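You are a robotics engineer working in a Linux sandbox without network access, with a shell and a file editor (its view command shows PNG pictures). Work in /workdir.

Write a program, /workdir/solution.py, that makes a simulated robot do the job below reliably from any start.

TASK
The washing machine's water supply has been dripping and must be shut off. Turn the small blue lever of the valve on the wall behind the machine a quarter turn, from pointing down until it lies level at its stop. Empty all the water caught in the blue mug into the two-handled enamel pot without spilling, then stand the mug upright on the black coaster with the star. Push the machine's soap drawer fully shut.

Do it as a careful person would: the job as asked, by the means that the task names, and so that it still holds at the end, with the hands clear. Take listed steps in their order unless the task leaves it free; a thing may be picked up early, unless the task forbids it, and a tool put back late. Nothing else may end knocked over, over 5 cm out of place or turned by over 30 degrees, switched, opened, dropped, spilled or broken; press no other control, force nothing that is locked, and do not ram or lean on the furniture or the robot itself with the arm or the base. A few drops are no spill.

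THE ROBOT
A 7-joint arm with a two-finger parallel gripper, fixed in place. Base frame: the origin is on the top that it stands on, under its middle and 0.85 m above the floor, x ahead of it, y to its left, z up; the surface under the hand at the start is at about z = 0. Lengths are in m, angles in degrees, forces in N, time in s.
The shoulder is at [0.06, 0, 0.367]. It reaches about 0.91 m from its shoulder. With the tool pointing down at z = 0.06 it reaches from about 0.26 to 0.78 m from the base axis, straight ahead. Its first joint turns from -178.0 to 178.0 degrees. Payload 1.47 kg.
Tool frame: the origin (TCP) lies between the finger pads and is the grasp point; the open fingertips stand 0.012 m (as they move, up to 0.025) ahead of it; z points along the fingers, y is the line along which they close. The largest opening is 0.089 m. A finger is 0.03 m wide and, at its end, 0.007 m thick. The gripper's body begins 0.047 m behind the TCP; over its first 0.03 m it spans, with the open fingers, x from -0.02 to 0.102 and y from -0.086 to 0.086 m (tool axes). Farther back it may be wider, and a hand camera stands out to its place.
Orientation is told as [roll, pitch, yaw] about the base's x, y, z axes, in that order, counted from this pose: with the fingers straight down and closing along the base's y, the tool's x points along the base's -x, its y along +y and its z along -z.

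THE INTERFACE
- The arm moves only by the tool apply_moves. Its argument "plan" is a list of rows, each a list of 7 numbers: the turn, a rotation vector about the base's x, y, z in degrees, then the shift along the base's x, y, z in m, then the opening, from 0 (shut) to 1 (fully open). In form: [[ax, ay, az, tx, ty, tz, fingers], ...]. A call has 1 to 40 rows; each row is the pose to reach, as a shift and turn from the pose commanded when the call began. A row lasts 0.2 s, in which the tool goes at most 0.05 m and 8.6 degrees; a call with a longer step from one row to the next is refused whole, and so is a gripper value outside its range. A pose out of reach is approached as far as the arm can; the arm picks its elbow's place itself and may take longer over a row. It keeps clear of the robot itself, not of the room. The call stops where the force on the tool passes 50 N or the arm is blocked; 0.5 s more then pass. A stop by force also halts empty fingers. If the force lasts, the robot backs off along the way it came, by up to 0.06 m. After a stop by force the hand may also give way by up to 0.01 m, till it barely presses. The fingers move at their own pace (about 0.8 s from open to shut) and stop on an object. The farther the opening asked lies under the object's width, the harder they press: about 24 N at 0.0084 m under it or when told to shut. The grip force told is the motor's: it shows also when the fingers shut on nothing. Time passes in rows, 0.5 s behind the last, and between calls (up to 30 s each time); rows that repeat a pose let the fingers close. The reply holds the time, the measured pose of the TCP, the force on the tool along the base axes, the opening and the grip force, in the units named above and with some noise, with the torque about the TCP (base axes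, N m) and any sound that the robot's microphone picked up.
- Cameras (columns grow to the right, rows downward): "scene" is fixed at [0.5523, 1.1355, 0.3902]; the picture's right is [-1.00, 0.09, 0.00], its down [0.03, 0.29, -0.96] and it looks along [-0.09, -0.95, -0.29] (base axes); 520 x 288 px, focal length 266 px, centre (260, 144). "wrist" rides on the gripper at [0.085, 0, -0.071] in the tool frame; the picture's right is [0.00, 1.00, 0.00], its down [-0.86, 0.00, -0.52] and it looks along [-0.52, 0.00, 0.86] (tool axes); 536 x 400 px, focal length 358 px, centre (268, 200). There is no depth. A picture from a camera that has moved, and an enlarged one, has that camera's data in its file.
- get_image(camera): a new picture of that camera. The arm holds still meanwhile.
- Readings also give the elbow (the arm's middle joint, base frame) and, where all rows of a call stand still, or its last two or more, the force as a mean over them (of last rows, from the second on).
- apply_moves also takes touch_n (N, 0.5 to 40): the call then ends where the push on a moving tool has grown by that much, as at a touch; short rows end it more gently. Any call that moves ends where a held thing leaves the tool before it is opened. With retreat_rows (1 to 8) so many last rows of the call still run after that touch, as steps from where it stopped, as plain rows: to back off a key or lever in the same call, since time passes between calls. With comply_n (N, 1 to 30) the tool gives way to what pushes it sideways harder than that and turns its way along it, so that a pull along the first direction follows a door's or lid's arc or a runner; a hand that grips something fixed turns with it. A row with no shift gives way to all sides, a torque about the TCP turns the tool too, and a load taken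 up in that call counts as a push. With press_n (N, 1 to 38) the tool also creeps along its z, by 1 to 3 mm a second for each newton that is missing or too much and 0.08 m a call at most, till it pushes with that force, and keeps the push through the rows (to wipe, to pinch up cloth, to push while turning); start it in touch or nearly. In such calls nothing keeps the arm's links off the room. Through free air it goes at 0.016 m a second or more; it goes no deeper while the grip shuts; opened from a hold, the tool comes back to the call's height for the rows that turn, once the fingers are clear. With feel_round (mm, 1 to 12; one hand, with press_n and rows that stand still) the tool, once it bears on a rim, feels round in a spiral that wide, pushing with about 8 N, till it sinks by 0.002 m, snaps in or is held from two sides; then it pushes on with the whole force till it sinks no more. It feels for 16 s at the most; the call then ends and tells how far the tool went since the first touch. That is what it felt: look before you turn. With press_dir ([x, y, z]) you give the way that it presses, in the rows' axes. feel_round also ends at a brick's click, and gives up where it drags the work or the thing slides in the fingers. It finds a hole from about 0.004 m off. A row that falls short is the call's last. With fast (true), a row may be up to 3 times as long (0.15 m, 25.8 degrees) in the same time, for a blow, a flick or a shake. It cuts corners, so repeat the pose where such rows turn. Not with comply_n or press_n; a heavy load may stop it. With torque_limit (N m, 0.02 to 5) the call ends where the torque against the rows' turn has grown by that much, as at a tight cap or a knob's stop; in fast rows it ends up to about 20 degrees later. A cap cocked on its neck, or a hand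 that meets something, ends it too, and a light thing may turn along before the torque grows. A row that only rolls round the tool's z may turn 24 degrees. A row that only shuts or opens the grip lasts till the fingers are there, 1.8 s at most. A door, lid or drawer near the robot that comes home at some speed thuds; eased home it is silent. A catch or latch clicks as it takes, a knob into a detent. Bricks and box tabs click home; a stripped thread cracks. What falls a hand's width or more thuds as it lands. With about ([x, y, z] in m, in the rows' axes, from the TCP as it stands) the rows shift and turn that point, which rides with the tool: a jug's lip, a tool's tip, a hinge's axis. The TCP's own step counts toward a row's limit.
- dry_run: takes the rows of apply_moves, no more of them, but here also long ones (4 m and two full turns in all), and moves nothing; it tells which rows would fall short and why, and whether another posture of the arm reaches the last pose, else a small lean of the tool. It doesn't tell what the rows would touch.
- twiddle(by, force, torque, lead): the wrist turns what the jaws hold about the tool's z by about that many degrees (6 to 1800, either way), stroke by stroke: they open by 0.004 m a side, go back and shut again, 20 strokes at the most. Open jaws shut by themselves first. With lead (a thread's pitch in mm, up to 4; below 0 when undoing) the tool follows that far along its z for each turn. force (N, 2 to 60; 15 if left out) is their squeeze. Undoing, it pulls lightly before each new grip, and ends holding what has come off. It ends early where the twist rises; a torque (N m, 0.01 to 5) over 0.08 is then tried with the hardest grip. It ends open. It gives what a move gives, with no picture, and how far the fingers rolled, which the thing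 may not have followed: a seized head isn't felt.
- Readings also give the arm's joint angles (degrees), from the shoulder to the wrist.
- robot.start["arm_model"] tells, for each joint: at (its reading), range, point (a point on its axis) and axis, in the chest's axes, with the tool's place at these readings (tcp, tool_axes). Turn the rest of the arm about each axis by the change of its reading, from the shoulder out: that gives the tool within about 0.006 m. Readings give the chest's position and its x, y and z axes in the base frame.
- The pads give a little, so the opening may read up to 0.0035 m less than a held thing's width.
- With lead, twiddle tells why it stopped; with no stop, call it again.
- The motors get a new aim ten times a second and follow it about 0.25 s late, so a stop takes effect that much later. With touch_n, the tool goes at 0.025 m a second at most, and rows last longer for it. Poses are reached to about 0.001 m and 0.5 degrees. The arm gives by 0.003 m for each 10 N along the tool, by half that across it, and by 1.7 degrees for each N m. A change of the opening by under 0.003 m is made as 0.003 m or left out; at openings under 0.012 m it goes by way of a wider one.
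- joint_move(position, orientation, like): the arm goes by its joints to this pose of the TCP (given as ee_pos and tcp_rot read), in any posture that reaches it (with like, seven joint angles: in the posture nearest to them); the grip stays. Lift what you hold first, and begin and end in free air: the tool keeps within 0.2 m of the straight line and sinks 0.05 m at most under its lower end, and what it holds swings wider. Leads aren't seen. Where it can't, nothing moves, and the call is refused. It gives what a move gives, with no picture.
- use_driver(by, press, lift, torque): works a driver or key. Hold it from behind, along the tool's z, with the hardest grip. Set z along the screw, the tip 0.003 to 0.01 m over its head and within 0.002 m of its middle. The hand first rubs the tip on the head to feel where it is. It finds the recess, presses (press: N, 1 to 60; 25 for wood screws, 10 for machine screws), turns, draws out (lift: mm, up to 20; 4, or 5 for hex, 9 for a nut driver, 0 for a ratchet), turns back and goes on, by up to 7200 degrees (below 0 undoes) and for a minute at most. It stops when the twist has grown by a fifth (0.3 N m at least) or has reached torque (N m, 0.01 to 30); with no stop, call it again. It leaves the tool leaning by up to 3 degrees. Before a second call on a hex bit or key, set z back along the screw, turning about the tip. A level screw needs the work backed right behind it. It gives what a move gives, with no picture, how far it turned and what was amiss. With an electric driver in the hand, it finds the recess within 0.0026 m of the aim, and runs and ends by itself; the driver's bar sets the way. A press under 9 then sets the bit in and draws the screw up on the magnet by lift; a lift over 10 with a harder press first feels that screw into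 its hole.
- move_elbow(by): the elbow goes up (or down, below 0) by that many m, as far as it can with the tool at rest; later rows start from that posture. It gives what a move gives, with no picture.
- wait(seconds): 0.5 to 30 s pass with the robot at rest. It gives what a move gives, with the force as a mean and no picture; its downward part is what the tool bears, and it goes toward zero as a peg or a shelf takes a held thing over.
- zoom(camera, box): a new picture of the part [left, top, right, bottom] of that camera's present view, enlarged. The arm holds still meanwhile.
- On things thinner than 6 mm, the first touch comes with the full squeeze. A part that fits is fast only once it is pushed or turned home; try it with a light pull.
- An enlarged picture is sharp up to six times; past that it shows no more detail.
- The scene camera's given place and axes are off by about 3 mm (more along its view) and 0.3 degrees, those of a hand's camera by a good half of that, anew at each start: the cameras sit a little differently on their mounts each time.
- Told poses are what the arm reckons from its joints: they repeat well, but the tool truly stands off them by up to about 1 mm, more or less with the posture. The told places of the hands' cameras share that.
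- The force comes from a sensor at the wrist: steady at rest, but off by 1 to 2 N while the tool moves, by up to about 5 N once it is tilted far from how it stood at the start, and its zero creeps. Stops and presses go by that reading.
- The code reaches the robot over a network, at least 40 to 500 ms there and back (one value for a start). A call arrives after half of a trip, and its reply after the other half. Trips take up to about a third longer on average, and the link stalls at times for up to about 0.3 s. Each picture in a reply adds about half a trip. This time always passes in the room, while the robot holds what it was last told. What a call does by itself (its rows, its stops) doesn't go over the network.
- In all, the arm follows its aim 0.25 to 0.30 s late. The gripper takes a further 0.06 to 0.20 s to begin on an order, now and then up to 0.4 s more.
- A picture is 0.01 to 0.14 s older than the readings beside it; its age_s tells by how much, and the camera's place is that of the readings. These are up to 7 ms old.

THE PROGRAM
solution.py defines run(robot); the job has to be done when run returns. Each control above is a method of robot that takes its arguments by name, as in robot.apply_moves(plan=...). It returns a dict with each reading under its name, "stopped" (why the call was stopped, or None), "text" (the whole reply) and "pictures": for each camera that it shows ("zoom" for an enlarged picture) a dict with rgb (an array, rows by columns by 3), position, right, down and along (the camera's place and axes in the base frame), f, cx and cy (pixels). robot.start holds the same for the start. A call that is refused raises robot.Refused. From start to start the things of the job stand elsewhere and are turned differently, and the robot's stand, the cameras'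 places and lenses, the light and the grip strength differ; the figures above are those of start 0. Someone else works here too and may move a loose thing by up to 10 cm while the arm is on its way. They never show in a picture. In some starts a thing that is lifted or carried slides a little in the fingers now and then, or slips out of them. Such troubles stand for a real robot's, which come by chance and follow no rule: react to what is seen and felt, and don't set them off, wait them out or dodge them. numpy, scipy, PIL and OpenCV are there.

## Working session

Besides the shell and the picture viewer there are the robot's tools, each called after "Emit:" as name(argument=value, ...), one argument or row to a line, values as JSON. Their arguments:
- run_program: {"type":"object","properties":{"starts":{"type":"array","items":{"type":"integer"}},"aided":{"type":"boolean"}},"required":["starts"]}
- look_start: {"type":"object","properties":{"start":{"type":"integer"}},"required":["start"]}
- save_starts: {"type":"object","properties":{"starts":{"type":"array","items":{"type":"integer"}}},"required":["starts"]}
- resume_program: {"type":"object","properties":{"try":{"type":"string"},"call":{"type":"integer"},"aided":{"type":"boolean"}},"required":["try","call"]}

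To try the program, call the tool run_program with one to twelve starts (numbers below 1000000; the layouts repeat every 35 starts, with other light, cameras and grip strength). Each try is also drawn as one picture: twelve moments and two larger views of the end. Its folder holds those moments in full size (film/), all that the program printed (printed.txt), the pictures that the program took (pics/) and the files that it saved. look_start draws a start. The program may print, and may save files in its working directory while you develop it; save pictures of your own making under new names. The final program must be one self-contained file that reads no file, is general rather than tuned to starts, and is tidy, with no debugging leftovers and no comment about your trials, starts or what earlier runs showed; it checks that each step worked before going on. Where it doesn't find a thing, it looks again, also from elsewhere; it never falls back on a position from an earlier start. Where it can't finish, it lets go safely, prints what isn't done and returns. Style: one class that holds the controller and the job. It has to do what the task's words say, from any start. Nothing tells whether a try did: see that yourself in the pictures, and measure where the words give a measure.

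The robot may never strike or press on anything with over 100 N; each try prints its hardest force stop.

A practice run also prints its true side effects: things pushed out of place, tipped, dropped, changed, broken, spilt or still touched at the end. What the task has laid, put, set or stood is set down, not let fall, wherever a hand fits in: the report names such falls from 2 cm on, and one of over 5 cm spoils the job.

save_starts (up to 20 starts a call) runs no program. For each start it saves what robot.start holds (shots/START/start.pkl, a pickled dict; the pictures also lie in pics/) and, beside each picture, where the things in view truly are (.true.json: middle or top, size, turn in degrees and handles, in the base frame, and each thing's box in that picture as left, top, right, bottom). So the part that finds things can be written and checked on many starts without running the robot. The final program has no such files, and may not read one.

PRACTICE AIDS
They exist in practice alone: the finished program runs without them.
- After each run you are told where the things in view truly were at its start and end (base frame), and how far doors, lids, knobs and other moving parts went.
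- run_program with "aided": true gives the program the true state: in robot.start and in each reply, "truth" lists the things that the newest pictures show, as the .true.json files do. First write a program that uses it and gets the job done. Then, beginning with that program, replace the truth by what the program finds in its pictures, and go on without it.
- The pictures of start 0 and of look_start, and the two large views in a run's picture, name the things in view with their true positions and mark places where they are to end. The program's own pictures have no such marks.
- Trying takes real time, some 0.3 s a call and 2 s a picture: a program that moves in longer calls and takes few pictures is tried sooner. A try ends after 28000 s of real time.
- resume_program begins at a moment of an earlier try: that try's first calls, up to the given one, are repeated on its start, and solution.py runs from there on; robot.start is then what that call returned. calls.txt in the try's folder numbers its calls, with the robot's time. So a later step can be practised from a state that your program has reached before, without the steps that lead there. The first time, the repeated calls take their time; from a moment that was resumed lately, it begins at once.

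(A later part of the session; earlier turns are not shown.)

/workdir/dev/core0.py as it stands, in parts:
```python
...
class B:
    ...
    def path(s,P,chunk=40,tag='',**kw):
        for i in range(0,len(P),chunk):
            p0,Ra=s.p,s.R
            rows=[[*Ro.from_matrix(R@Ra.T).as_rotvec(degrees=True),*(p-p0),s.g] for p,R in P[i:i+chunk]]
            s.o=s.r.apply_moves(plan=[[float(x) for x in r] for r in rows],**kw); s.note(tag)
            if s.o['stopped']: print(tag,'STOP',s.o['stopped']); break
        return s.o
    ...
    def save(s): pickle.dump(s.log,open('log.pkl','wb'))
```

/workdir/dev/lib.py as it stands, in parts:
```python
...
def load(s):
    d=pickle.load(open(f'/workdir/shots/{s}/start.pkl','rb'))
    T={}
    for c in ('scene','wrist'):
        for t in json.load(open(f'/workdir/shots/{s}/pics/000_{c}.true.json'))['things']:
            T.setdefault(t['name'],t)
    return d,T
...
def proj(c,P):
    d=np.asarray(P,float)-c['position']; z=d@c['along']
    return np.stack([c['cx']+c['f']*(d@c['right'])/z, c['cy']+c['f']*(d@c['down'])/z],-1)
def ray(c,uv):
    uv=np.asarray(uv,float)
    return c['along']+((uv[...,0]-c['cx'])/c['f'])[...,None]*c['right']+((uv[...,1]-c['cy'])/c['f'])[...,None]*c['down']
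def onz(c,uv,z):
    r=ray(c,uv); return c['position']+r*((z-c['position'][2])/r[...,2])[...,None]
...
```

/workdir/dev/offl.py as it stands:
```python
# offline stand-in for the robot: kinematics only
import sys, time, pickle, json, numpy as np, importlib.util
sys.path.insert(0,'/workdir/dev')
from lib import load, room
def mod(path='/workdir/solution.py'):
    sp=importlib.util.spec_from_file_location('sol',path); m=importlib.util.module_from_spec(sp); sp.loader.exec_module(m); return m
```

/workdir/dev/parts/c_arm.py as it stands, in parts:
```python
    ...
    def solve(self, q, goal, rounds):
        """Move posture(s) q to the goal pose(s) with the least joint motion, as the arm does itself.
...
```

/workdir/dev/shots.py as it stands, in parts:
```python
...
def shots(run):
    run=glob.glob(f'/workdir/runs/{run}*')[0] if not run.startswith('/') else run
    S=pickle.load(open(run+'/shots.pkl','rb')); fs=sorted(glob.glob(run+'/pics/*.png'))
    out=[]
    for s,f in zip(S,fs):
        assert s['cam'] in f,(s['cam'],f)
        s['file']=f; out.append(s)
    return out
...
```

```bash
cd /workdir; cat dev/parts/f_job.py; cat dev/lib.py dev/shots.py dev/fake.py
```

```text
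    # ------------------------------------------------------------------ the valve

    def lever_pose(self, angle, lean, back=0.0):
        """The shut hand with its fingers' edge against the lever at this angle (0 down, 90 degrees level)."""
        along, out = self.room[:3, 0], self.room[:3, 1]
        arm, ahead = np.sin(angle) * along - np.cos(angle) * Z, np.cos(angle) * along + np.sin(angle) * Z
        fingers = np.sin(lean)[..., None] * arm - np.cos(lean)[..., None] * out
        tip = self.pivot + 0.044 * arm - (LEVER_WIDTH / 2 + 0.015) * ahead - 0.014 * out
        return aimed(tip - (0.025 + back) * fingers, fingers, ahead)

    def shut_valve(self):
        out = self.room[:3, 1]
        self.look_at(self.pivot - 0.025 * Z, out - 0.6 * self.room[:3, 0] + 0.3 * Z, 0.24, "valve1")
        self.set_grip(0.0)
        lean = np.radians(self.rng.uniform(0, 25, 600))
        first = np.radians(-9)
        ready = self.lever_pose(first, lean, 0.07)
        q, ease = self.postures(ready)
        score = np.minimum(ease, self.margin(q, SHUT_HAND))
        arc = [self.lever_pose(a, lean) for a in np.linspace(first, np.radians(105), 14)]
        _, score = self.rehearse(q, score, between(ready, arc[0], 2) + arc + [self.lever_pose(np.radians(85), lean, 0.07)],
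                                 SHUT_HAND[:6], ignore=("valve", "hose"))
        lean = lean[self.go_to_best(q, score, "the valve")]
        self.picture(tag="valve2")
        self.log("f0", self.force())
        self.log(self.glide([self.lever_pose(first, lean)], speed=0.04, touch_n=8), self.force())
        self.picture(tag="valve3")
        last = first
        for a in np.radians([5, 45, 85, 93, 98]):
            s = self.glide([self.lever_pose(b, lean) for b in np.linspace(last, a, 5)[1:]], speed=0.02, spin=15)
            last = a; snd = [l for l in self.state["text"].split("\n") if "ound" in l or "hear" in l]; f = self.force()
            self.log("lever", np.degrees(a).round(), s, snd, (f @ self.tool[:3, :3]).round(1), self.state["wrist_torque"], ((self.tool - self.lever_pose(a, lean))[:3, 3] @ self.tool[:3, :3]).round(4))
            if s or (a > 1.5 and np.linalg.norm(f) > 25): break
        self.glide([self.lever_pose(np.radians(82), lean), self.lever_pose(np.radians(82), lean, 0.07)], speed=0.04)
        self.picture(tag="valve4")

    # ------------------------------------------------------------------ the mug

    @staticmethod
    def grasp(pitch):
        """The tool's pose in the mug's frame, the fingers pointing along x and down by `pitch`."""
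        fingers = np.cos(pitch)[..., None] * X - np.sin(pitch)[..., None] * Z
        return aimed((MUG_H - 0.024) * Z - 0.004 * fingers, fingers, Z)

    @staticmethod
    def mug_spheres(hold, handle):
        """The held mug as spheres in the tool frame."""
        ring = 0.029 * heading(np.arange(6) * np.pi / 3)
        body = np.concatenate([ring + 0.01 * Z, ring + (MUG_H - 0.01) * Z, [MUG_H / 2 * Z]])
        ear = 0.052 * heading(handle)[..., None, :] + 0.053 * Z
        points = np.concatenate([np.broadcast_to(body, ear.shape[:-2] + body.shape), ear], -2)
        radii = np.broadcast_to(np.array([0.014] * 12 + [0.042, 0.03])[:, None], points.shape[:-1] + (1,))
        return np.concatenate([carried(np.linalg.inv(hold), points), radii], -1)

    def carry_path(self, start, yaw, place, height, steps=5):
        """Upright mug frames from `start` to over `place`, turned by `yaw` on the way, round the robot's foot."""
        a = start[..., :3, 3]
        bow = 0.25 * self.rng.uniform(0, 1, yaw.shape + (1,)) ** 3 * unit((a + place) * [1, 1, 0])
        path = []
        for part in np.linspace(0, 1, 2 * steps + 1):
            frame = pose(Z * (yaw * part)[..., None]) @ start
            frame[..., :3, 3] = (a + (place - a) * part + bow * np.sin(np.pi * part)) * [1, 1, 0] + height * Z
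            path.append(frame)
        return path

    def pour_path(self, hold, handle, side, yaw, swing, tilts):
        """Mug frames that tip it over the point of its rim at the angle `side`, with that point over the pot.

        The mug's frame is turned by `yaw` while upright and by `swing` more when it is tipped fully."""
        lip = MUG_R * heading(side) + MUG_H * Z
        parts = np.concatenate([np.broadcast_to(OPEN_HAND, side.shape + OPEN_HAND.shape), self.mug_spheres(hold, handle)], -2)
        points = carried(hold, parts[..., :3]) - lip[..., None, :]
        path = []
        for tilt in tilts:
            turned = yaw + swing * tilt / FULL_TILT
            frame = pose(Z * turned[..., None]) @ pose(heading(side + np.pi / 2) * tilt)
            lowest = (carried(frame, points)[..., 2] - parts[..., 3]).min(-1)
            over = self.pot - 0.015 * heading(turned + side) + (POT_H + 0.022 - lowest)[..., None] * Z
            frame[..., :3, 3] = over - carried(frame, lip[..., None, :])[..., 0, :]
            path.append(frame)
        return path

    def branch(self, score, count):
        """Indices of `count` plans to go on from, the better ones more often."""
        good = np.flatnonzero(score > LEAST)
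        if not len(good):
            return None
        weight = np.minimum(score[good], 0.03) ** 3
        return self.rng.choice(good, count, p=weight / weight.sum())

    def try_pours(self, q, score, frame, hold, handle):
        """Rehearse one random way of carrying the mug to the pot and tipping it for each posture."""
        count = len(q)
        side = np.radians(self.rng.uniform(25, 60, count)) * self.rng.choice([-1, 1], count)
        start = np.arctan2(frame[..., 1, 0], frame[..., 0, 0])
        yaw = np.arctan2(self.pot[1], self.pot[0]) + self.rng.normal(0, 0.8, count)
        turn, swing = wrap(yaw - start), np.sign(side) * self.rng.uniform(0, 2.8, count)
        pour = self.pour_path(hold, handle, side, start + turn, swing, np.linspace(0, FULL_TILT, 13))
        carry = self.carry_path(frame, turn, pour[0][..., :3, 3], CARRY_HEIGHT)
        load = self.mug_spheres(hold, handle)
        score = np.where(np.abs(wrap(side - handle)) > np.radians(35), score, -1)
        q, score = self.rehearse(q, score, [f @ hold for f in between(frame, carry[0], 2) + carry + pour[:1]], OPEN_HAND, load)
        _, score = self.rehearse(q, score, [f @ hold for f in pour], OPEN_HAND, load, ignore=("pot",))
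        return q, score, dict(side=side, yaw=start + turn, swing=swing, carry=np.stack(carry, 1), frame=pour[0])

    def try_places(self, q, score, frame, hold, handle):
        """Rehearse one random way of carrying the mug to the coaster and standing it there for each posture."""
        start = np.arctan2(frame[..., 1, 0], frame[..., 0, 0])
        turn = wrap(np.arctan2(self.coaster[1], self.coaster[0]) + self.rng.normal(0, 0.9, len(q)) - start)
        carry = self.carry_path(frame, turn, self.coaster, CARRY_HEIGHT)
        down = carry[-1].copy()
        down[..., :3, 3] = self.coaster + COASTER_H * Z
        before = pose(shift=0.03 * Z - STAND_OFF * down[..., :3, 0] * self.rng.choice([0, 0.4, 1], (len(q), 1))) @ down
        carry = self.carry_path(frame, turn, before[..., :3, 3], CARRY_HEIGHT)
        way = between(frame, carry[0], 1) + carry + between(carry[-1], before, 2) + between(before, pose(shift=0.012 * Z) @ down, 2)
        q, score = self.rehearse(q, score, [f @ hold for f in way + [down]], OPEN_HAND, self.mug_spheres(hold, handle))
        _, score = self.rehearse(q, score, between(down @ hold, down @ hold @ pose(shift=-STAND_OFF * Z), 2), OPEN_HAND)
        return score, np.stack(way, 1)

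    def plan_grasp(self, count=2500):
        """Choose the hold and the posture from which the mug can be lifted, emptied and stood on the coaster."""
        pitch = np.radians(self.rng.uniform(20, 60, count))
        yaw = self.rng.uniform(-np.pi, np.pi, count)
        handle = wrap(self.mug_yaw - yaw)
        hold, frame = self.grasp(pitch), pose(Z * yaw[:, None], self.mug)
        ready = frame @ hold @ pose(shift=-STAND_OFF * Z)
        first, ease = self.postures(ready)
        fits = (np.abs(handle) < np.radians(52)) | ((np.abs(handle) > np.radians(135)) & (pitch > np.radians(42)))
        score = np.where(fits, np.minimum(ease, self.margin(first, OPEN_HAND) + 0.01), -1)
        q, score = self.rehearse(first, score, between(ready, frame @ hold, 2), OPEN_HAND, ignore=("mug",))
        self.log("grasps", (score > LEAST).sum(), score.max().round(3))
        standing, self.mug = self.mug, None
        i = self.branch(score, count)
        if i is not None:
            q, score, pours = self.try_pours(q[i], score[i], frame[i], hold[i], handle[i])
            self.log("pours", (score > LEAST).sum(), score.max().round(3))
            j = self.branch(score, count // 2)
            i = None if j is None else i[j]
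        if i is not None:
            score, _ = self.try_places(q[j], score[j], pours["frame"][j], hold[i], handle[i])
            self.log("places", (score > LEAST).sum(), score.max().round(3))
        self.mug = standing
        if i is None:
            raise Trouble("no hold of the mug lets the arm empty it")
        best = i[self.go_to_best(first[i], score, "the mug", cost=0.01 * pitch[i])]
        self.log("pitch", np.degrees(pitch[best]).round(), "handle", np.degrees(handle[best]).round())
        return hold[best], yaw[best]

    def lift_mug(self):
        self.set_grip(1.0)
        self.look_at(self.room[:3, 3], Z + 0.4 * self.room[:3, 1], 0.52, "top2"); self.know()
        self.look_at(self.mug + MUG_H * Z, Z, 0.24, "mug1", spread=0.3); self.know()
        self.mug = self.mug - 0.006 * heading(self.mug_yaw)
        hold, yaw = self.plan_grasp()
        self.picture(tag="mug2"); self.know(); self.mug = self.mug - 0.006 * heading(self.mug_yaw)
        frame = pose(Z * yaw, self.mug)
        self.log("f", self.force())
        self.log("approach", self.glide([frame @ hold], speed=0.04, touch_n=5), self.force())
        self.picture(tag="mug3")
        self.set_grip(0.7)
        self.log("gripped", self.state["opening"], self.state["finger_force"], self.force())
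        self.hold, self.handle, self.mug = hold, wrap(self.mug_yaw - yaw), None
        self.log("lift", self.glide([pose(shift=0.02 * Z) @ self.tool], speed=0.04), self.force(), self.state["wrist_torque"])
        self.picture(tag="held1")

    def held_frame(self):
        return self.tool @ np.linalg.inv(self.hold)

    def many(self, count):
        return (np.tile(self.q, (count, 1)), np.full(count, AMPLE), np.tile(self.held_frame(), (count, 1, 1)),
                np.tile(self.hold, (count, 1, 1)), np.full(count, self.handle))

    def empty_mug(self):
        q, score, frame, hold, handle = self.many(1200)
        q, score, pours = self.try_pours(q, score, frame, hold, handle)
        j = self.branch(score, 1200)
        after, _ = self.try_places(q[j], score[j], pours["frame"][j], hold[j], handle[j])
        best = j[np.argmax(after + score[j])]
        plan = {k: v[best] for k, v in pours.items()}
        self.log("pour plan", score[best].round(3), after.max().round(3), np.degrees([plan["side"], plan["yaw"], plan["swing"]]).round(), np.degrees(q[best]).round())
        self.log("carry", self.glide([f @ self.hold for f in [*plan["carry"], plan["frame"]]]), np.degrees(self.q).round(), self.force())
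        self.picture(tag="held2"); self.picture("scene", tag="held2")
        tilts = np.radians(np.arange(0, 116, 5))
        path = [f @ self.hold for f in self.pour_path(self.hold, np.array(self.handle), plan["side"], plan["yaw"], plan["swing"], tilts)]
        for k in range(0, 23, 4):
            s = self.glide(path[k + 1:k + 5], spin=10)
            snd = [l for l in self.state["text"].split("\n") if "ound" in l or "hear" in l]
            self.log("tilt", np.degrees(tilts[min(k + 4, 23)]).round(), s, snd, self.force(), self.state["wrist_torque"], self.state["opening"])
            self.picture(tag="pour")
        self.robot.wait(seconds=2)
        self.log("back", self.glide(path[::-1], spin=30), np.degrees(self.q).round(), self.force())
        self.picture(tag="held3")

    def stand_mug(self):
        self.know()
        score, ways = self.try_places(*self.many(1000))
        best = np.argmax(score)
        self.log("place plan", score[best].round(3))
        self.log("carry", self.glide([f @ self.hold for f in ways[best][:-4]]), np.degrees(self.q).round())
        self.picture(tag="held4")
        self.log("carry", self.glide([f @ self.hold for f in ways[best][-5:]]), np.degrees(self.q).round(), self.force())
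        self.picture(tag="held5")
        self.log("down", self.glide([pose(shift=-0.02 * Z) @ self.tool], speed=0.01, touch_n=4), self.held_frame()[:3, 3].round(4), self.force())
        self.set_grip(1.0); self.hold = None
        self.glide([self.tool @ pose(shift=-STAND_OFF * Z)], speed=0.05)
        self.picture(tag="stood"); self.know()

    # ------------------------------------------------------------------ the drawer

    def shut_drawer(self):
        along, out = self.room[:3, 0], self.room[:3, 1]
        face = self.pivot * [1, 1, 0] + 0.055 * along + 0.632 * out - 0.055 * Z
        self.look_at(face - 0.04 * out + 0.03 * Z, Z + 0.1 * out - 0.3 * along, 0.33, "drawer1")
        self.set_grip(0.0)
        count = 2000
        fingers = unit(-Z - self.rng.uniform(0.3, 1.3, (count, 1)) * out + self.rng.uniform(0, 1.3, (count, 1)) * along)
        tips = face + self.rng.uniform(-0.05, 0.02, (count, 1)) * along
        touch = aimed(tips - 0.02 * fingers + 0.01 * out, fingers, out + 0.3 * self.rng.normal(size=(count, 3)))
        start = pose(shift=0.035 * out) @ touch
        ready = pose(shift=0.08 * Z) @ start
        q, ease = self.postures(ready)
        score = np.minimum(ease, self.margin(q, SHUT_HAND))
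        _, score = self.rehearse(q, score, between(ready, start, 2) + between(start, pose(shift=-0.105 * out) @ touch, 4), SHUT_HAND[:6], ignore=("drawer",))
        i = self.go_to_best(q, score, "the drawer", cost=0.02 * fingers @ out)
        self.log("fingers", (fingers[i] @ self.room[:3, :3]).round(2))
        self.log("down", self.glide([start[i]], touch_n=6), self.force())
        self.picture(tag="drawer2")
        for d in (-0.02, -0.08, -0.1, -0.105, -0.11, -0.115):
            s = self.glide([pose(shift=d * out) @ touch[i]], speed=0.025); snd = [l for l in self.state["text"].split("\n") if "ound" in l or "hear" in l]; f = self.force()
            self.log("push", d, s, snd, (f @ self.room[:3, :3]).round(1), ((self.tool - touch[i])[:3, 3] @ out).round(4))
            if s or f @ out > 35: break
        self.glide([pose(shift=0.04 * out) @ self.tool, pose(shift=0.04 * out + 0.08 * Z) @ self.tool])
        self.set_grip(1.0)
        self.look_at(face - 0.09 * out + 0.03 * Z, Z + 0.3 * out - 0.3 * along, 0.33, "drawer3")

    def run(self):
        self.know()
        self.look_at(self.room[:3, 3], Z + 0.4 * self.room[:3, 1], 0.52, "top1"); self.know()
        self.look_at(np.array([0.12, 0.16, 0.1]), Z + 0.5 * X + 0.5 * Y, 0.3, "plate")
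        self.look_at(self.room[:3, 3] + 0.33 * self.room[:3, 1], Z + 0.1 * self.room[:3, 1], 0.5, "front")
        self.shut_valve()
        self.lift_mug()
        self.empty_mug()
        self.stand_mug()
        self.shut_drawer()


def run(robot):
    LaundryJob(robot).run()
import pickle, json, numpy as np, cv2
from PIL import Image
def load(s):
    d=pickle.load(open(f'/workdir/shots/{s}/start.pkl','rb'))
    T={}
    for c in ('scene','wrist'):
        for t in json.load(open(f'/workdir/shots/{s}/pics/000_{c}.true.json'))['things']:
            T.setdefault(t['name'],t)
    return d,T
def room(T):
    n=np.array(T['washing machine soap drawer']['axis']); n/=np.linalg.norm(n)
    u=np.array([n[1],-n[0],0]); o=np.array(T['washer stop valve lever']['pivot']); o[2]=0
    return o,np.c_[u,n,[0,0,1]]
def proj(c,P):
    d=np.asarray(P,float)-c['position']; z=d@c['along']
    return np.stack([c['cx']+c['f']*(d@c['right'])/z, c['cy']+c['f']*(d@c['down'])/z],-1)
def ray(c,uv):
    uv=np.asarray(uv,float)
    return c['along']+((uv[...,0]-c['cx'])/c['f'])[...,None]*c['right']+((uv[...,1]-c['cy'])/c['f'])[...,None]*c['down']
def onz(c,uv,z):
    r=ray(c,uv); return c['position']+r*((z-c['position'][2])/r[...,2])[...,None]
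def pic(path):
    c=json.load(open(path+'.json')); c={k:(np.array(v) if isinstance(v,list) else v) for k,v in c.items()}
    c['rgb']=np.array(Image.open(path+'.png').convert('RGB')); return c
def boxlines(lo,hi):
    L=[]
    for a in range(3):
        b,c=[i for i in range(3) if i!=a]
        for vb in (lo[b],hi[b]):
            for vc in (lo[c],hi[c]):
                p=np.zeros((2,3)); p[:,b]=vb; p[:,c]=vc; p[:,a]=[lo[a],hi[a]]; L.append(p)
    return L
def draw(img,c,lines,k,col):
    for L in lines:
        P=L[0]+(L[1]-L[0])*np.linspace(0,1,20)[:,None]
        ok=(P-c['position'])@c['along']>0.05
        if ok.sum()<2: continue
        q=(proj(c,P[ok])*k*8).astype(np.int32)
        cv2.polylines(img,[q],False,col,1,cv2.LINE_AA,3)
import pickle,sys,glob,json,numpy as np
from PIL import Image, ImageDraw
def shots(run):
    run=glob.glob(f'/workdir/runs/{run}*')[0] if not run.startswith('/') else run
    S=pickle.load(open(run+'/shots.pkl','rb')); fs=sorted(glob.glob(run+'/pics/*.png'))
    out=[]
    for s,f in zip(S,fs):
        assert s['cam'] in f,(s['cam'],f)
        s['file']=f; out.append(s)
    return out
def rgb(s):
    s['pic']['rgb']=np.array(Image.open(s['file']).convert('RGB')); return s['pic']
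if __name__=='__main__':
    S=shots(sys.argv[1]); cols=int(sys.argv[2]); w=int(sys.argv[3]); tags=sys.argv[4:]
    S=[(i,s) for i,s in enumerate(S) if not tags or any(s['tag'].startswith(t) or t==str(i) for t in tags)]
    h=w*400//536; W=Image.new('RGB',(w*cols,h*((len(S)+cols-1)//cols)))
    for k,(i,s) in enumerate(S):
        im=Image.open(s['file']).convert('RGB'); im=im.resize((w,im.height*w//im.width),Image.LANCZOS)
        ImageDraw.Draw(im).text((3,3),f"{i} {s['tag']}",fill=(255,0,0)); W.paste(im,((k%cols)*w,(k//cols)*h))
    W.save('/workdir/dev/m.png')
# kinematic stand-in for the robot, to try the planning offline
from offl import *
import os
from scipy.spatial.transform import Rotation
class Fake:
    class Refused(Exception): pass
    def __init__(s,m,st):
        d,T=load(st); s.m=m; s.T=T; s.start=dict(d,truth=list(T.values())); s.state={k:v for k,v in s.start.items() if k!='pictures'}
        s.q=np.radians(d['joint angles']); s.worst=1
    def reply(s):
        t=s.j.tool_of(s.q)
        return dict(s.state,**{'joint angles':np.degrees(s.q).tolist(),'ee_pos':t[:3,3].tolist(),'tcp_rot':Rotation.from_matrix(t[:3,:3]@s.m.TOOL_AT_REST).as_euler('xyz',degrees=True).tolist(),'stopped':None})
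    def apply_moves(s,plan,**k):
        t=s.j.tool_of(s.q); last=np.zeros(6); assert len(plan)<=40
        for r in plan:
            r=np.array(r); assert np.linalg.norm(r[3:6]-last[3:])<0.05 and np.linalg.norm(r[:3]-last[:3])<8.6; last=r[:6]
            g=s.m.pose(np.radians(r[:3]))@t; g[:3,3]=t[:3,3]+r[3:6]; s.q,e=s.j.solve(s.q,g,4)
        return s.reply()
    def joint_move(s,position,orientation,like): s.q=np.radians(like); return s.reply()
    def wait(s,seconds): return s.reply()
    def get_image(s,camera): return dict(pictures={camera:{}},truth=[])
if __name__=='__main__':
    m=mod(); os.makedirs('/tmp/f',exist_ok=True); os.chdir('/tmp/f')
    for st in map(int,sys.argv[1:]):
        f=Fake(m,st); j=m.LaundryJob(f); f.j=j; L=[]
        j.log=lambda *a: L.append(' '.join(map(str,a))) if a[0] in('at','grasps','pours','places','pitch','pour plan','place plan') else None
        t=time.time()
        if 'powdered coaster' not in f.T: print(st,'no coaster'); continue
        orig=j.know
        try: j.run(); r='ok'
        except Exception as e: r=repr(e)
        import re
        print(st,r,'%.0fs'%(time.time()-t),' | '.join(re.sub(r'\[.*?\]|at |see |margin |the ','',l).strip() for l in L if not (l.startswith('at see') and '0.040' in l)),flush=True)
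```

```bash
cd /workdir; cat runs/009_start20/dev.txt; cat runs/009_start20/calls.txt | cut -c1-200 | head -90; ls runs/009_start20 runs/009_start20/film
```

```text
    2 at see top1 margin 0.040 of 276 [-31.  -1.  -6. 119. -37.  84. 146.]
    6 at see plate margin 0.040 of 226 [ 22.  14.  48. 120. -11.  97. 134.]
   11 at see front margin 0.040 of 267 [ -5.  13.   5.  96. -30.  98. 133.]
   20 at see valve1 margin 0.040 of 178 [  7.  76. -80. 128.  19.   9. 157.]
   27 at the valve margin 0.040 of 130 [-12.  81. -70. 104. -46.  29.  37.]
   28 f0 [ 1.9 -1.3 -2.1]
   33 None [ 2.  -0.6 -2.4]
   37 lever 5.0 None [] [-3.1 -2.1 -2.8] [-0.17, 0.25, -0.33] [-0.0038  0.0005  0.0009]
   42 lever 45.0 None [] [-4.2  0.5 -1.1] [-0.23, 0.2, -0.46] [-0.0024 -0.0005  0.0014]
   48 lever 85.0 None [] [-8.1  0.4  0.3] [-0.18, 0.14, -0.31] [-0.0028 -0.0015  0.0001]
   51 lever 93.0 None [] [-12.7   0.8   0.6] [-0.06, 0.1, -0.34] [-0.0053 -0.0006 -0.001 ]
   54 lever 98.0 None [] [-19.7  -1.1   3.2] [-0.02, 0.12, -0.37] [-0.0095  0.0006 -0.0008]
   63 at see top2 margin 0.040 of 267 [ 21.  66. -92.  93.  18.  88.  88.]
   64 at see mug1 margin 0.040 of 76 [-16.  68. -80. 100.  28.  79.  93.]
   64 grasps 289 0.04
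   64 pours 54 0.022
   64 places 542 0.022
   68 at the mug margin 0.022 of 542 [-41.  93. -73.  56.  29. 108. 119.]
   68 pitch 27.0 handle 51.0
   69 f [-0.9  0.2  0.9]
   74 approach None [-0.6 -0.1  0.5]
   77 gripped 0.0784 27.5 [ 0.5 -0.8  2.4]
   80 lift None [-0.9  0.1 -3.3] [0.0, -0.14, -0.01]
   80 pour plan 0.019 0.019 [-26. 241. -99.] [ 74.  77. -76. 152.  27.  40.  87.]
   89 carry None [ 74.  78. -76. 151.  28.  40.  85.] [ 2.3 -0.7 -5.6]
   95 tilt 20.0 None [] [ 1.4 -0.4 -4.9] [-0.02, 0.24, -0.15] 0.0784
  100 tilt 40.0 None [] [ 0.6  0.1 -4.2] [-0.01, 0.15, -0.03] 0.0784
  106 tilt 60.0 None [] [ 1.   0.  -4.6] [0.0, 0.22, -0.06] 0.0784
  111 tilt 80.0 None [] [ 0.9 -0.2 -4. ] [0.04, 0.19, -0.07] 0.0784
  116 tilt 100.0 None [] [ 1.7 -0.4 -4.6] [-0.02, 0.21, -0.18] 0.0784
  121 tilt 115.0 None [] [ 1.8 -0.6 -5.2] [-0.12, 0.16, -0.23] 0.0784
  132 back None [ 74.  78. -76. 152.  27.  40.  86.] [ 1.9 -0.8 -4.6]
  132 place plan 0.026
  137 carry None [-36.  88. -78.  48.  19.  95. 102.]
  142 carry None [-34.  97. -75.  63.  24.  79. 104.] [ 0.4 -0.1 -3.1]
  146 down stopped in row 12: the force on the tool changed by as much as was asked; the commanded pose now lies on the row's line, as far along as the tool got [ 0.0843 -0.5997  0.0082] [ 0.3  0.1 -2.9]
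  153 at see drawer1 margin 0.040 of 251 [  5.  69. -57.  57.  28.  89. 146.]
  158 at the drawer margin 0.040 of 860 [  0.  66. -13.  75. -45.  65.  76.]
  158 fingers [ 0.32 -0.74 -0.59]
  163 down None [ 1.9 -0.5 -1.5]
  168 push -0.02 None [] [ 1.8  2.9 -1.7] -0.0198
  174 push -0.08 None [] [ 1.7  3.3 -2. ] -0.0809
  177 push -0.1 None [] [ 2.1  1.4 -1.5] -0.0997
  180 push -0.105 None [] [ 2.1  2.3 -3. ] -0.1047
  183 push -0.11 None ['heard: click'] [ 1.6  1.3 -1.7] -0.1101
  185 push -0.115 None [] [ 0.9  5.3 -2.1] -0.1124
  192 at see drawer3 margin 0.040 of 319 [  9.  37. -26. 107. -44.  50. 116.]
1 1.5 s joint_move
2 1.6 s get_image
3 2.9 s joint_move
4 4.8 s joint_move
5 6.2 s joint_move
6 6.4 s get_image
7 8.7 s joint_move
8 10.6 s joint_move
9 10.7 s get_image
10 12.0 s joint_move
11 13.0 s joint_move
12 15.0 s joint_move
13 16.8 s joint_move
14 17.9 s joint_move
15 19.0 s joint_move
16 20.0 s joint_move
17 20.1 s get_image
18 22.1 s apply_moves
19 24.2 s joint_move
20 26.1 s joint_move
21 27.1 s joint_move
22 27.2 s get_image
23 28.3 s wait
24 32.1 s apply_moves
25 33.4 s wait
26 33.5 s get_image
27 35.9 s apply_moves
28 37.0 s wait
29 41.2 s apply_moves
30 42.3 s wait
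31 46.5 s apply_moves
32 47.6 s wait
33 49.8 s apply_moves
34 50.9 s wait
35 52.9 s apply_moves
36 54.0 s wait
37 56.4 s apply_moves
38 56.5 s get_image
39 59.5 s apply_moves
40 61.2 s joint_move
41 62.6 s joint_move
42 62.7 s get_image
43 64.5 s joint_move
44 64.6 s get_image
45 67.8 s joint_move
46 67.9 s get_image
47 69.0 s wait
48 73.2 s apply_moves
49 74.3 s wait
50 74.5 s get_image
51 75.9 s apply_moves
52 77.0 s wait
53 79.0 s apply_moves
54 80.1 s wait
55 80.2 s get_image
56 88.1 s apply_moves
57 89.2 s wait
58 89.2 s get_image
59 89.4 s get_image
60 93.6 s apply_moves
61 94.7 s wait
62 94.8 s get_image
63 99.1 s apply_moves
64 100.1 s wait
65 100.2 s get_image
66 104.5 s apply_moves
67 105.6 s wait
68 105.7 s get_image
69 109.9 s apply_moves
70 111.0 s wait
71 111.1 s get_image
72 115.4 s apply_moves
73 116.5 s wait
74 116.5 s get_image
75 120.0 s apply_moves
76 121.1 s wait
77 121.2 s get_image
78 123.8 s wait
79 130.4 s apply_moves
80 131.5 s wait
81 131.6 s get_image
82 137.4 s apply_moves
83 137.5 s get_image
84 140.8 s apply_moves
85 141.9 s wait
86 142.0 s get_image
87 145.0 s apply_moves
88 146.1 s wait
89 147.3 s apply_moves
90 150.3 s apply_moves
runs/009_start20:
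calls.txt
dev.txt
film
film.png
pics
printed.txt
shots.pkl
solution.py

runs/009_start20/film:
00_0s.png
01_18s.png
02_32s.png
03_53s.png
04_65s.png
05_88s.png
06_95s.png
07_115s.png
08_130s.png
09_153s.png
10_172s.png
11_192s.png
```

```bash
cd /workdir/dev; python3 shots.py 009_start32 3 536 start top plate front mug1
```

```text
(no output)
```

View /workdir/dev/m.png

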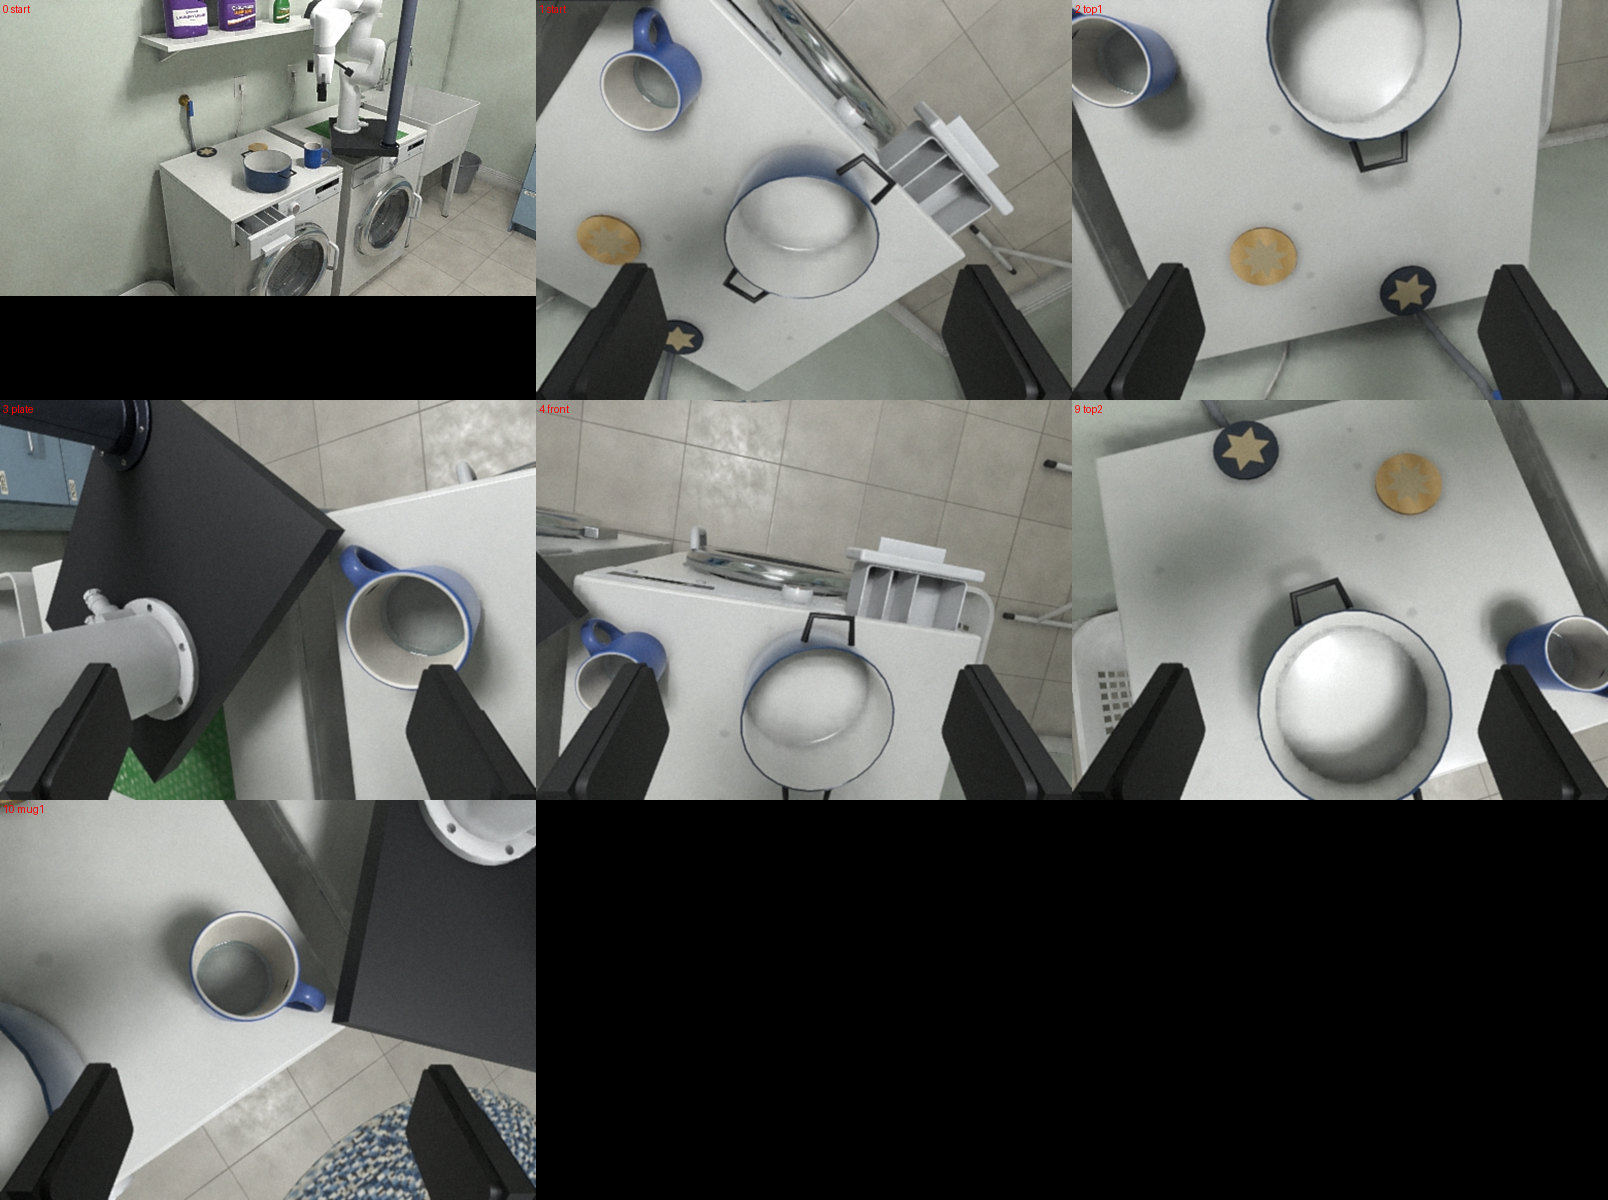

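```bash
cd /workdir/dev; python3 shots.py 009_start20 2 536 valve; cp m.png m1.png; cat ../runs/009_start20/printed.txt | head; grep -n "" ../runs/009_start0/calls.txt | sed -n 25,42p; cat ../runs/009_start0/dev.txt | head -14
```

```text
25:25 45.3 s apply_moves
26:26 46.7 s wait
27:27 49.0 s apply_moves
28:28 50.3 s wait
29:29 54.7 s apply_moves
30:30 55.0 s get_image
31:31 57.4 s apply_moves
32:32 59.6 s joint_move
33:33 61.2 s joint_move
34:34 61.7 s get_image
35:35 63.5 s joint_move
36:36 63.9 s get_image
37:37 67.2 s joint_move
38:38 67.5 s get_image
39:39 69.1 s wait
40:40 73.6 s apply_moves
41:41 75.0 s wait
42:42 75.5 s get_image
    1 at see top1 margin 0.040 of 208 [  39.    3.   11.  106.  -14.   88. -155.]
    3 at see plate margin 0.040 of 229 [  48.   21.    5.  114.    8.  101. -150.]
    6 at see front margin 0.040 of 212 [  50.   18.    7.   85.   16.   93. -130.]
   10 at see valve1 margin 0.040 of 156 [  42.   34.   -2.   92.  -65.   75. -138.]
   19 at the valve margin 0.040 of 172 [ 67.  50. -45.  96. -53.  49.  24.]
   21 f0 [-0.2  0.2 -0.2]
   27 None [-0.1  0.2  0.1]
   31 lever 5.0 None [] [-4.7  0.9 -1.1] [-0.01, -0.01, -0.01] [-0.0031  0.      0.0005]
   37 lever 45.0 None [] [-3.3  3.2 -0.6] [0.03, -0.04, -0.02] [-0.002  -0.0006  0.001 ]
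   43 lever 85.0 None [] [-5.6  2.   0.7] [0.07, 0.02, 0.01] [ 0.0014 -0.0036  0.    ]
   47 lever 93.0 None [] [-10.4  -1.9  -1.6] [0.02, 0.19, 0.04] [-0.0039 -0.0013 -0.0016]
   50 lever 98.0 None [] [-15.   -2.3  -1.4] [0.06, 0.34, 0.13] [-0.008  -0.0005 -0.0021]
   61 at see top2 margin 0.040 of 171 [108.  38. -63.  89.  -9.  87. 108.]
   64 at see mug1 margin 0.040 of 124 [ 99.  46. -59.  97.  13.  95. 124.]
```

View /workdir/dev/m1.png

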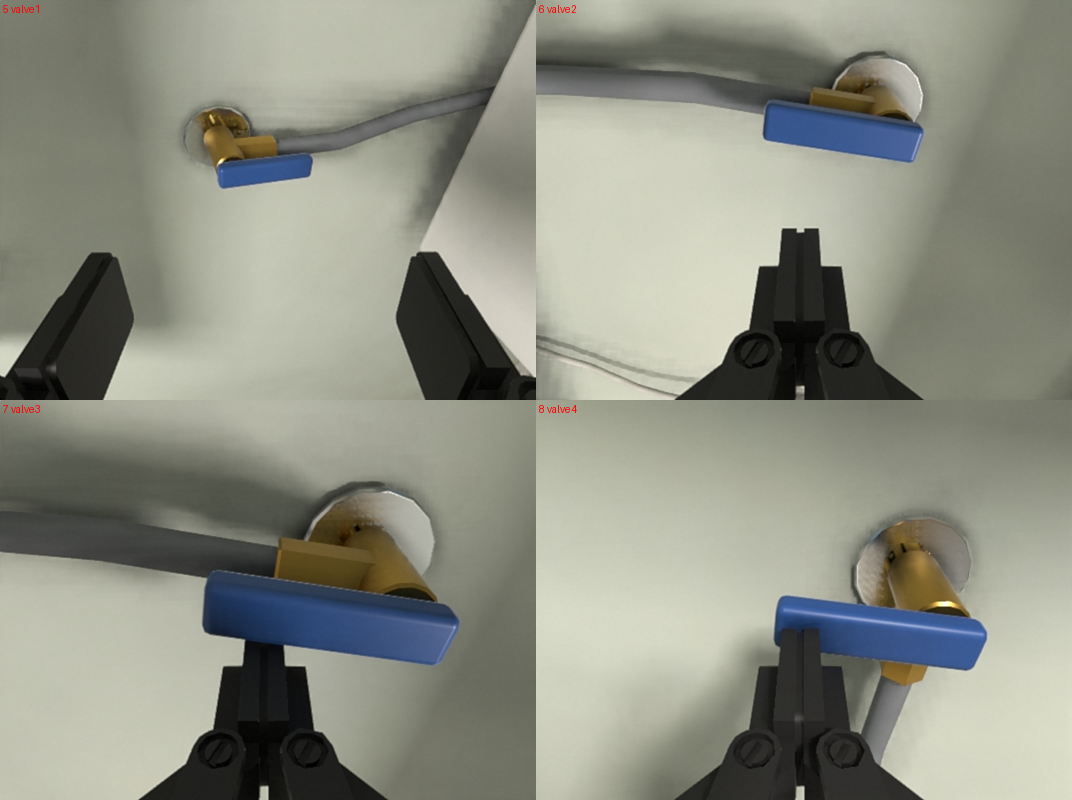

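```bash
cd /workdir/dev; cat > /tmp/p.py <<'E'
from lib import *
from shots import *
S=shots('009_start32')
def tri(L):
    A=np.zeros((3,3)); b=np.zeros(3)
    for c,uv in L:
        r=ray(c,uv); r/=np.linalg.norm(r); M=np.eye(3)-np.outer(r,r); A+=M; b+=M@c['position']
    p=np.linalg.solve(A,b); return p.round(4),[ (proj(c,p)-uv).round(1) for c,uv in L]
a,b,c=S[3]['pic'],S[10]['pic'],S[4]['pic']
print(tri([(a,(327,129)),(b,(346,222))]))
print(tri([(a,(344,130)),(b,(333,221))]))
print(tri([(a,(344,130)),(b,(333,221)),(c,(53,213))]))
for z in (0.03,0.05,0.06,0.07):print(z,onz(a,(156,381),z).round(3),onz(a,(327,129),z).round(3),onz(a,(46,225),z).round(3))
for s in range(40):
    d,T=load(s); print(s,d['chest position'],np.round(d['arm_model']['point'][0],3),end=' | ')
E
PYTHONPATH=. python3 /tmp/p.py; python3 - <<'E'
import sys; sys.path.insert(0,'/workdir/dev')
from shots import *
from PIL import Image
W=Image.new('RGB',(1608,800))
for k,r in enumerate(['008_start1','009_start0','009_start5','009_start11','009_start20','009_start29']):
    s=[s for s in shots(r) if s['tag']=='plate']
    if s: W.paste(Image.open(s[0]['file']),((k%3)*536,(k//3)*400))
W.save('/workdir/dev/m.png')
E
```

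```text
Traceback (most recent call last):
  File "/tmp/p.py", line 1, in <module>
    from lib import *
  File "/workdir/dev/lib.py", line 1, in <module>
    import pickle, json, numpy as np, cv2
ModuleNotFoundError: No module named 'cv2'
```

View /workdir/dev/m.png

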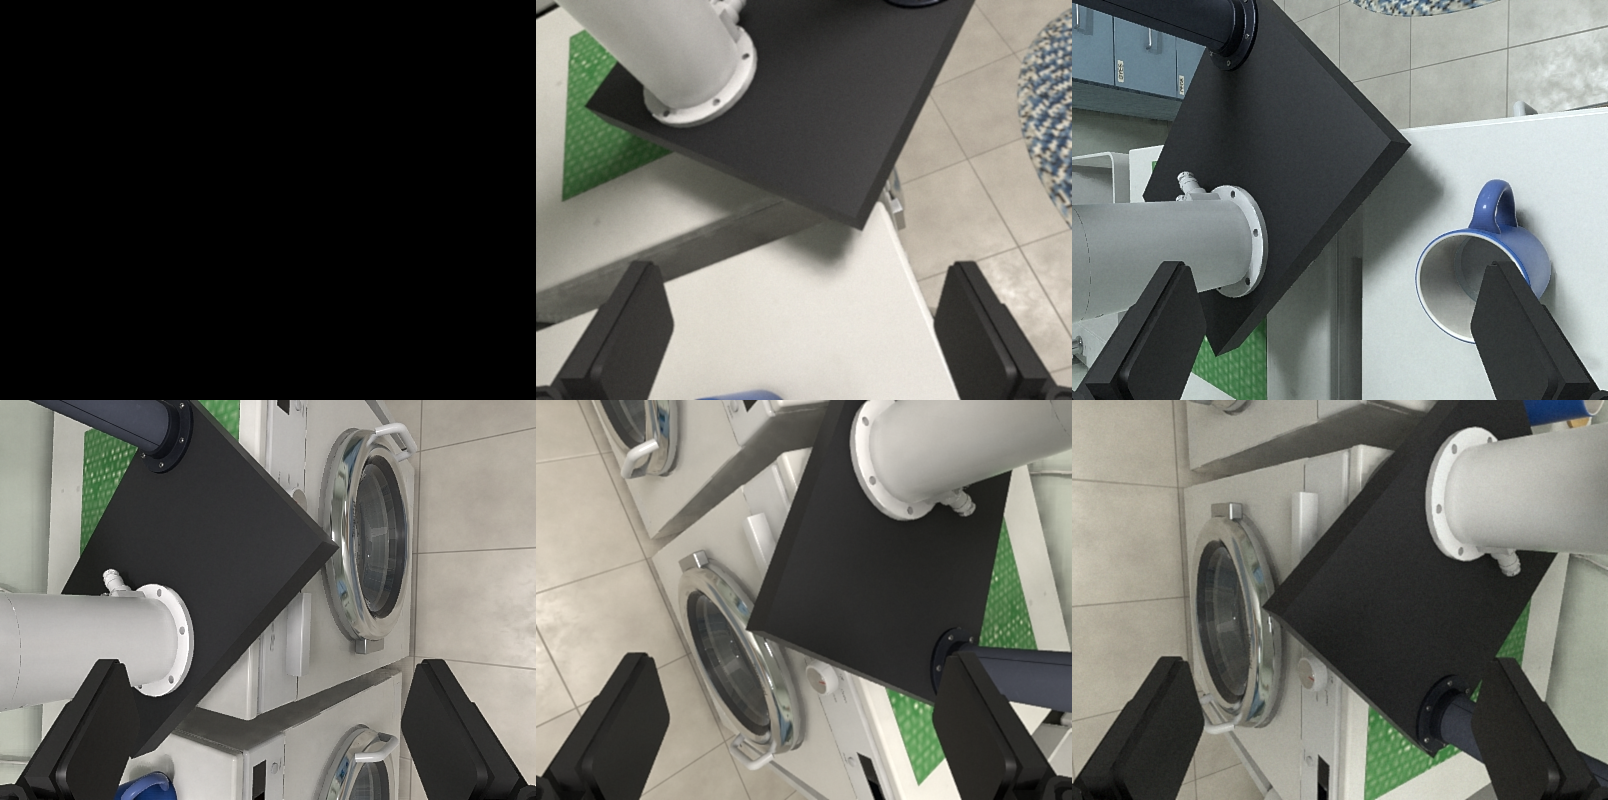

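```bash
cd /workdir/dev; cat >> /tmp/p.py <<'E'
print()
P={}
for r,uv in (('009_start0',[(324,229),(49,104)]),('009_start5',[(338,144),(144,356)]),('009_start11',[(338,146)]),('009_start20',[(211,229)]),('009_start29',[(191,208)])):
    c=[s for s in shots(r) if s['tag']=='plate'][0]['pic']; P[r]=(c,uv[0])
    print(r,[onz(c,u,0.075).round(3) for u in uv])
print(tri(list(P.values())))
E
cp /tmp/p.py t_p.py; python3 t_p.py; rm t_p.py
```

```text
(array([0.1399, 0.2169, 0.1014]), [array([-0.8, -0.2]), array([-0.8,  0.1])])
(array([0.1356, 0.2143, 0.0614]), [array([-2.1, -0.5]), array([-2. ,  0.3])])
(array([0.1392, 0.2159, 0.0713]), [array([-2.5,  0.3]), array([-2. ,  0.9]), array([ 0.1, -0.1])])
0.03 [ 0.11  -0.248  0.03 ] [0.112 0.2   0.03 ] [-0.242 -0.259  0.03 ]
0.05 [ 0.118 -0.214  0.05 ] [0.12  0.205 0.05 ] [-0.211 -0.224  0.05 ]
0.06 [ 0.122 -0.197  0.06 ] [0.124 0.207 0.06 ] [-0.196 -0.207  0.06 ]
0.07 [ 0.126 -0.18   0.07 ] [0.128 0.209 0.07 ] [-0.18  -0.189  0.07 ]
0 [-0.0, -0.0001, 0.367] [0.06 0.   0.  ] | 1 [0.0, 0.0001, 0.3669] [0.06 0.   0.  ] | 2 [0.0, -0.0001, 0.3671] [0.06 0.   0.  ] | 3 [0.0001, -0.0001, 0.3669] [0.06 0.   0.  ] | 4 [-0.0, -0.0, 0.3671] [0.06 0.   0.  ] | 5 [0.0002, -0.0001, 0.3671] [0.06 0.   0.  ] | 6 [0.0001, -0.0002, 0.3671] [0.06 0.   0.  ] | 7 [-0.0002, -0.0002, 0.3669] [0.06 0.   0.  ] | 8 [0.0, 0.0001, 0.367] [0.06 0.   0.  ] | 9 [-0.0001, -0.0001, 0.367] [0.06 0.   0.  ] | 10 [0.0, 0.0001, 0.3671] [0.06 0.   0.  ] | 11 [0.0001, 0.0001, 0.3671] [0.06 0.   0.  ] | 12 [-0.0, 0.0, 0.3669] [0.06 0.   0.  ] | 13 [-0.0001, -0.0, 0.3672] [0.06 0.   0.  ] | 14 [-0.0002, -0.0001, 0.3669] [0.06 0.   0.  ] | 15 [-0.0, 0.0001, 0.3672] [0.06 0.   0.  ] | 16 [-0.0001, 0.0, 0.3668] [0.06 0.   0.  ] | 17 [-0.0, 0.0, 0.3669] [0.06 0.   0.  ] | 18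 [-0.0, -0.0, 0.367] [0.06 0.   0.  ] | 19 [-0.0002, 0.0001, 0.3671] [0.06 0.   0.  ] | 20 [0.0001, -0.0001, 0.367] [0.06 0.   0.  ] | 21 [0.0001, -0.0, 0.367] [0.06 0.   0.  ] | 22 [0.0001, 0.0002, 0.3672] [0.06 0.   0.  ] | 23 [-0.0003, -0.0002, 0.367] [0.06 0.   0.  ] | 24 [0.0001, -0.0, 0.367] [0.06 0.   0.  ] | 25 [-0.0, -0.0002, 0.367] [0.06 0.   0.  ] | 26 [-0.0001, -0.0002, 0.367] [0.06 0.   0.  ] | 27 [-0.0, 0.0001, 0.367] [0.06 0.   0.  ] | 28 [-0.0, 0.0, 0.3669] [0.06 0.   0.  ] | 29 [-0.0, -0.0002, 0.367] [0.06 0.   0.  ] | 30 [0.0001, 0.0, 0.367] [0.06 0.   0.  ] | 31 [0.0001, -0.0001, 0.3668] [0.06 0.   0.  ] | 32 [-0.0, 0.0, 0.3669] [0.06 0.   0.  ] | 33 [-0.0001, 0.0, 0.3671] [0.06 0.   0.  ] | 34 [0.0002, 0.0001, 0.367] [0.06 0.   0.  ] | 35 [0.0, 0.0001, 0.367] [0.06 0.   0.  ] | 36 [0.0001, -0.0001, 0.3671] [0.06 0.   0.  ] | 37 [0.0002, -0.0001, 0.3673] [0.06 0.   0.  ] | 38 [0.0, 0.0001, 0.3671] [0.06 0.   0.  ] | 39 [-0.0, 0.0001, 0.367] [0.06 0.   0.  ] | 
009_start0 [array([0.138, 0.214, 0.075]), array([ 0.128, -0.175,  0.075])]
009_start5 [array([0.138, 0.218, 0.075]), array([ 0.123, -0.173,  0.075])]
009_start11 [array([0.142, 0.217, 0.075])]
009_start20 [array([0.142, 0.214, 0.075])]
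009_start29 [array([0.141, 0.218, 0.075])]
(array([0.1382, 0.2151, 0.0702]), [array([2. , 2.2]), array([0.8, 3. ]), array([-1.8, -0.7]), array([0.8, 3.2]), array([ 1.9, -2.2])])
```

```bash
cd /workdir/dev; python3 - <<'E'
from lib import *
d,T=load(32)
for k,v in T.items(): print(k,{a:b for a,b in v.items() if a not in('name','box')})
print(d['pictures']['wrist'].keys())
E
python3 shots.py 009_start0 4 400 mug held stood drawer; cat rim1.py
```

```text
washer stop valve lever {'centre': [0.758, 0.133, 0.226], 'handles': [[0.757, 0.134, 0.21]], 'moves': 'turns', 'axis': [0.71, -0.71, 0.0], 'pivot': [0.758, 0.133, 0.25], 'now': 0.0, 'shut_open': [0.0, 90.0]}
mug {'centre': [0.201, 0.196, 0.048], 'size': [0.116, 0.078, 0.095], 'yaw': 173.0, 'tilt': 0, 'foot_top_z': [0.0, 0.095], 'handles': [[0.148, 0.202, 0.056]]}
enamel dye pot {'centre': [0.402, 0.353, 0.05], 'size': [0.272, 0.189, 0.1], 'yaw': -42.0, 'tilt': 0, 'foot_top_z': [0.0, 0.1]}
powdered coaster {'centre': [0.706, 0.116, 0.004], 'size': [0.096, 0.096, 0.008], 'yaw': -160.0, 'tilt': 0, 'foot_top_z': [0.0, 0.008]}
washing machine soap drawer {'centre': [0.412, 0.557, -0.08], 'handles': [[0.341, 0.635, -0.099]], 'moves': 'slides', 'axis': [-0.71, 0.71, 0.0], 'now': 0.1, 'shut_open': [0.0, 0.2]}
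dict_keys(['position', 'right', 'down', 'along', 'f', 'cx', 'cy', 'age_s', 'rgb'])
from shots import *
from lib import *
from offl import mod
from scipy import ndimage, optimize
m=mod(); np.set_printoptions(precision=4,suppress=True,linewidth=200)
def blue(rgb):
    f=cv2.GaussianBlur(rgb.astype(np.float32),(0,0),0.8)
    return (f[...,2]-f[...,0])/(f[...,2]+f[...,0]+20)
def samp(im,uv): return ndimage.map_coordinates(im,[uv[...,1]-0.5,uv[...,0]-0.5],order=1,cval=np.nan)
A=np.linspace(0,2*np.pi,120,endpoint=False)
def fit(c,tool,x0,R=0.038,show=None):
    B=blue(c['rgb'])
    def ring(x):
        fr=tool@m.pose([0,x[3],0],x[:3]); return proj(c,m.carried(fr,R*m.heading(A)))
    x=np.array(x0)
    for w in (40,15,6):
        uv=ring(x); n=m.unit(uv-uv.mean(0)); t=np.arange(-w,w+.1,0.5)
        pr=samp(B,uv[:,None]+t[:,None]*n[:,None]); g=np.nan_to_num(pr[:,4:]-pr[:,:-4],nan=-1); k=g.argmax(1); ok=g.max(1)>0.06
        pt=uv+t[k+2][:,None]*n
        r=optimize.least_squares(lambda x:((ring(x)-pt)*n).sum(1)[ok],x,loss='cauchy',f_scale=w/8,x_scale=[1,1,1,20]); x=r.x
    return x,ok.sum(),np.median(np.abs(r.fun)),pt[ok],ring(x)
S=shots(sys.argv[1]); tiles=[]
for i,s in enumerate(S):
    if s['cam']!='wrist' or not(s['tag'][:4] in('held','pour') or s['tag']=='mug3'): continue
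    hold=s['hold'] if s['hold'] is not None else S[i+1]['hold']
    rim=np.linalg.inv(hold)@m.pose(shift=0.095*m.Z)
    flip=np.diag([-1.,-1,1,1]) if rim[1,1]<0 else np.eye(4); rim=rim@flip
    x0=[*rim[:3,3],np.arctan2(rim[0,2],rim[2,2])]
    c=rgb(s); x,n,e,pt,rg=fit(c,s['tool'],x0)
    print(i,s['tag'],(x[:3]-x0[:3]),np.degrees(x[3]-x0[3]).round(1),n,e.round(2))
```

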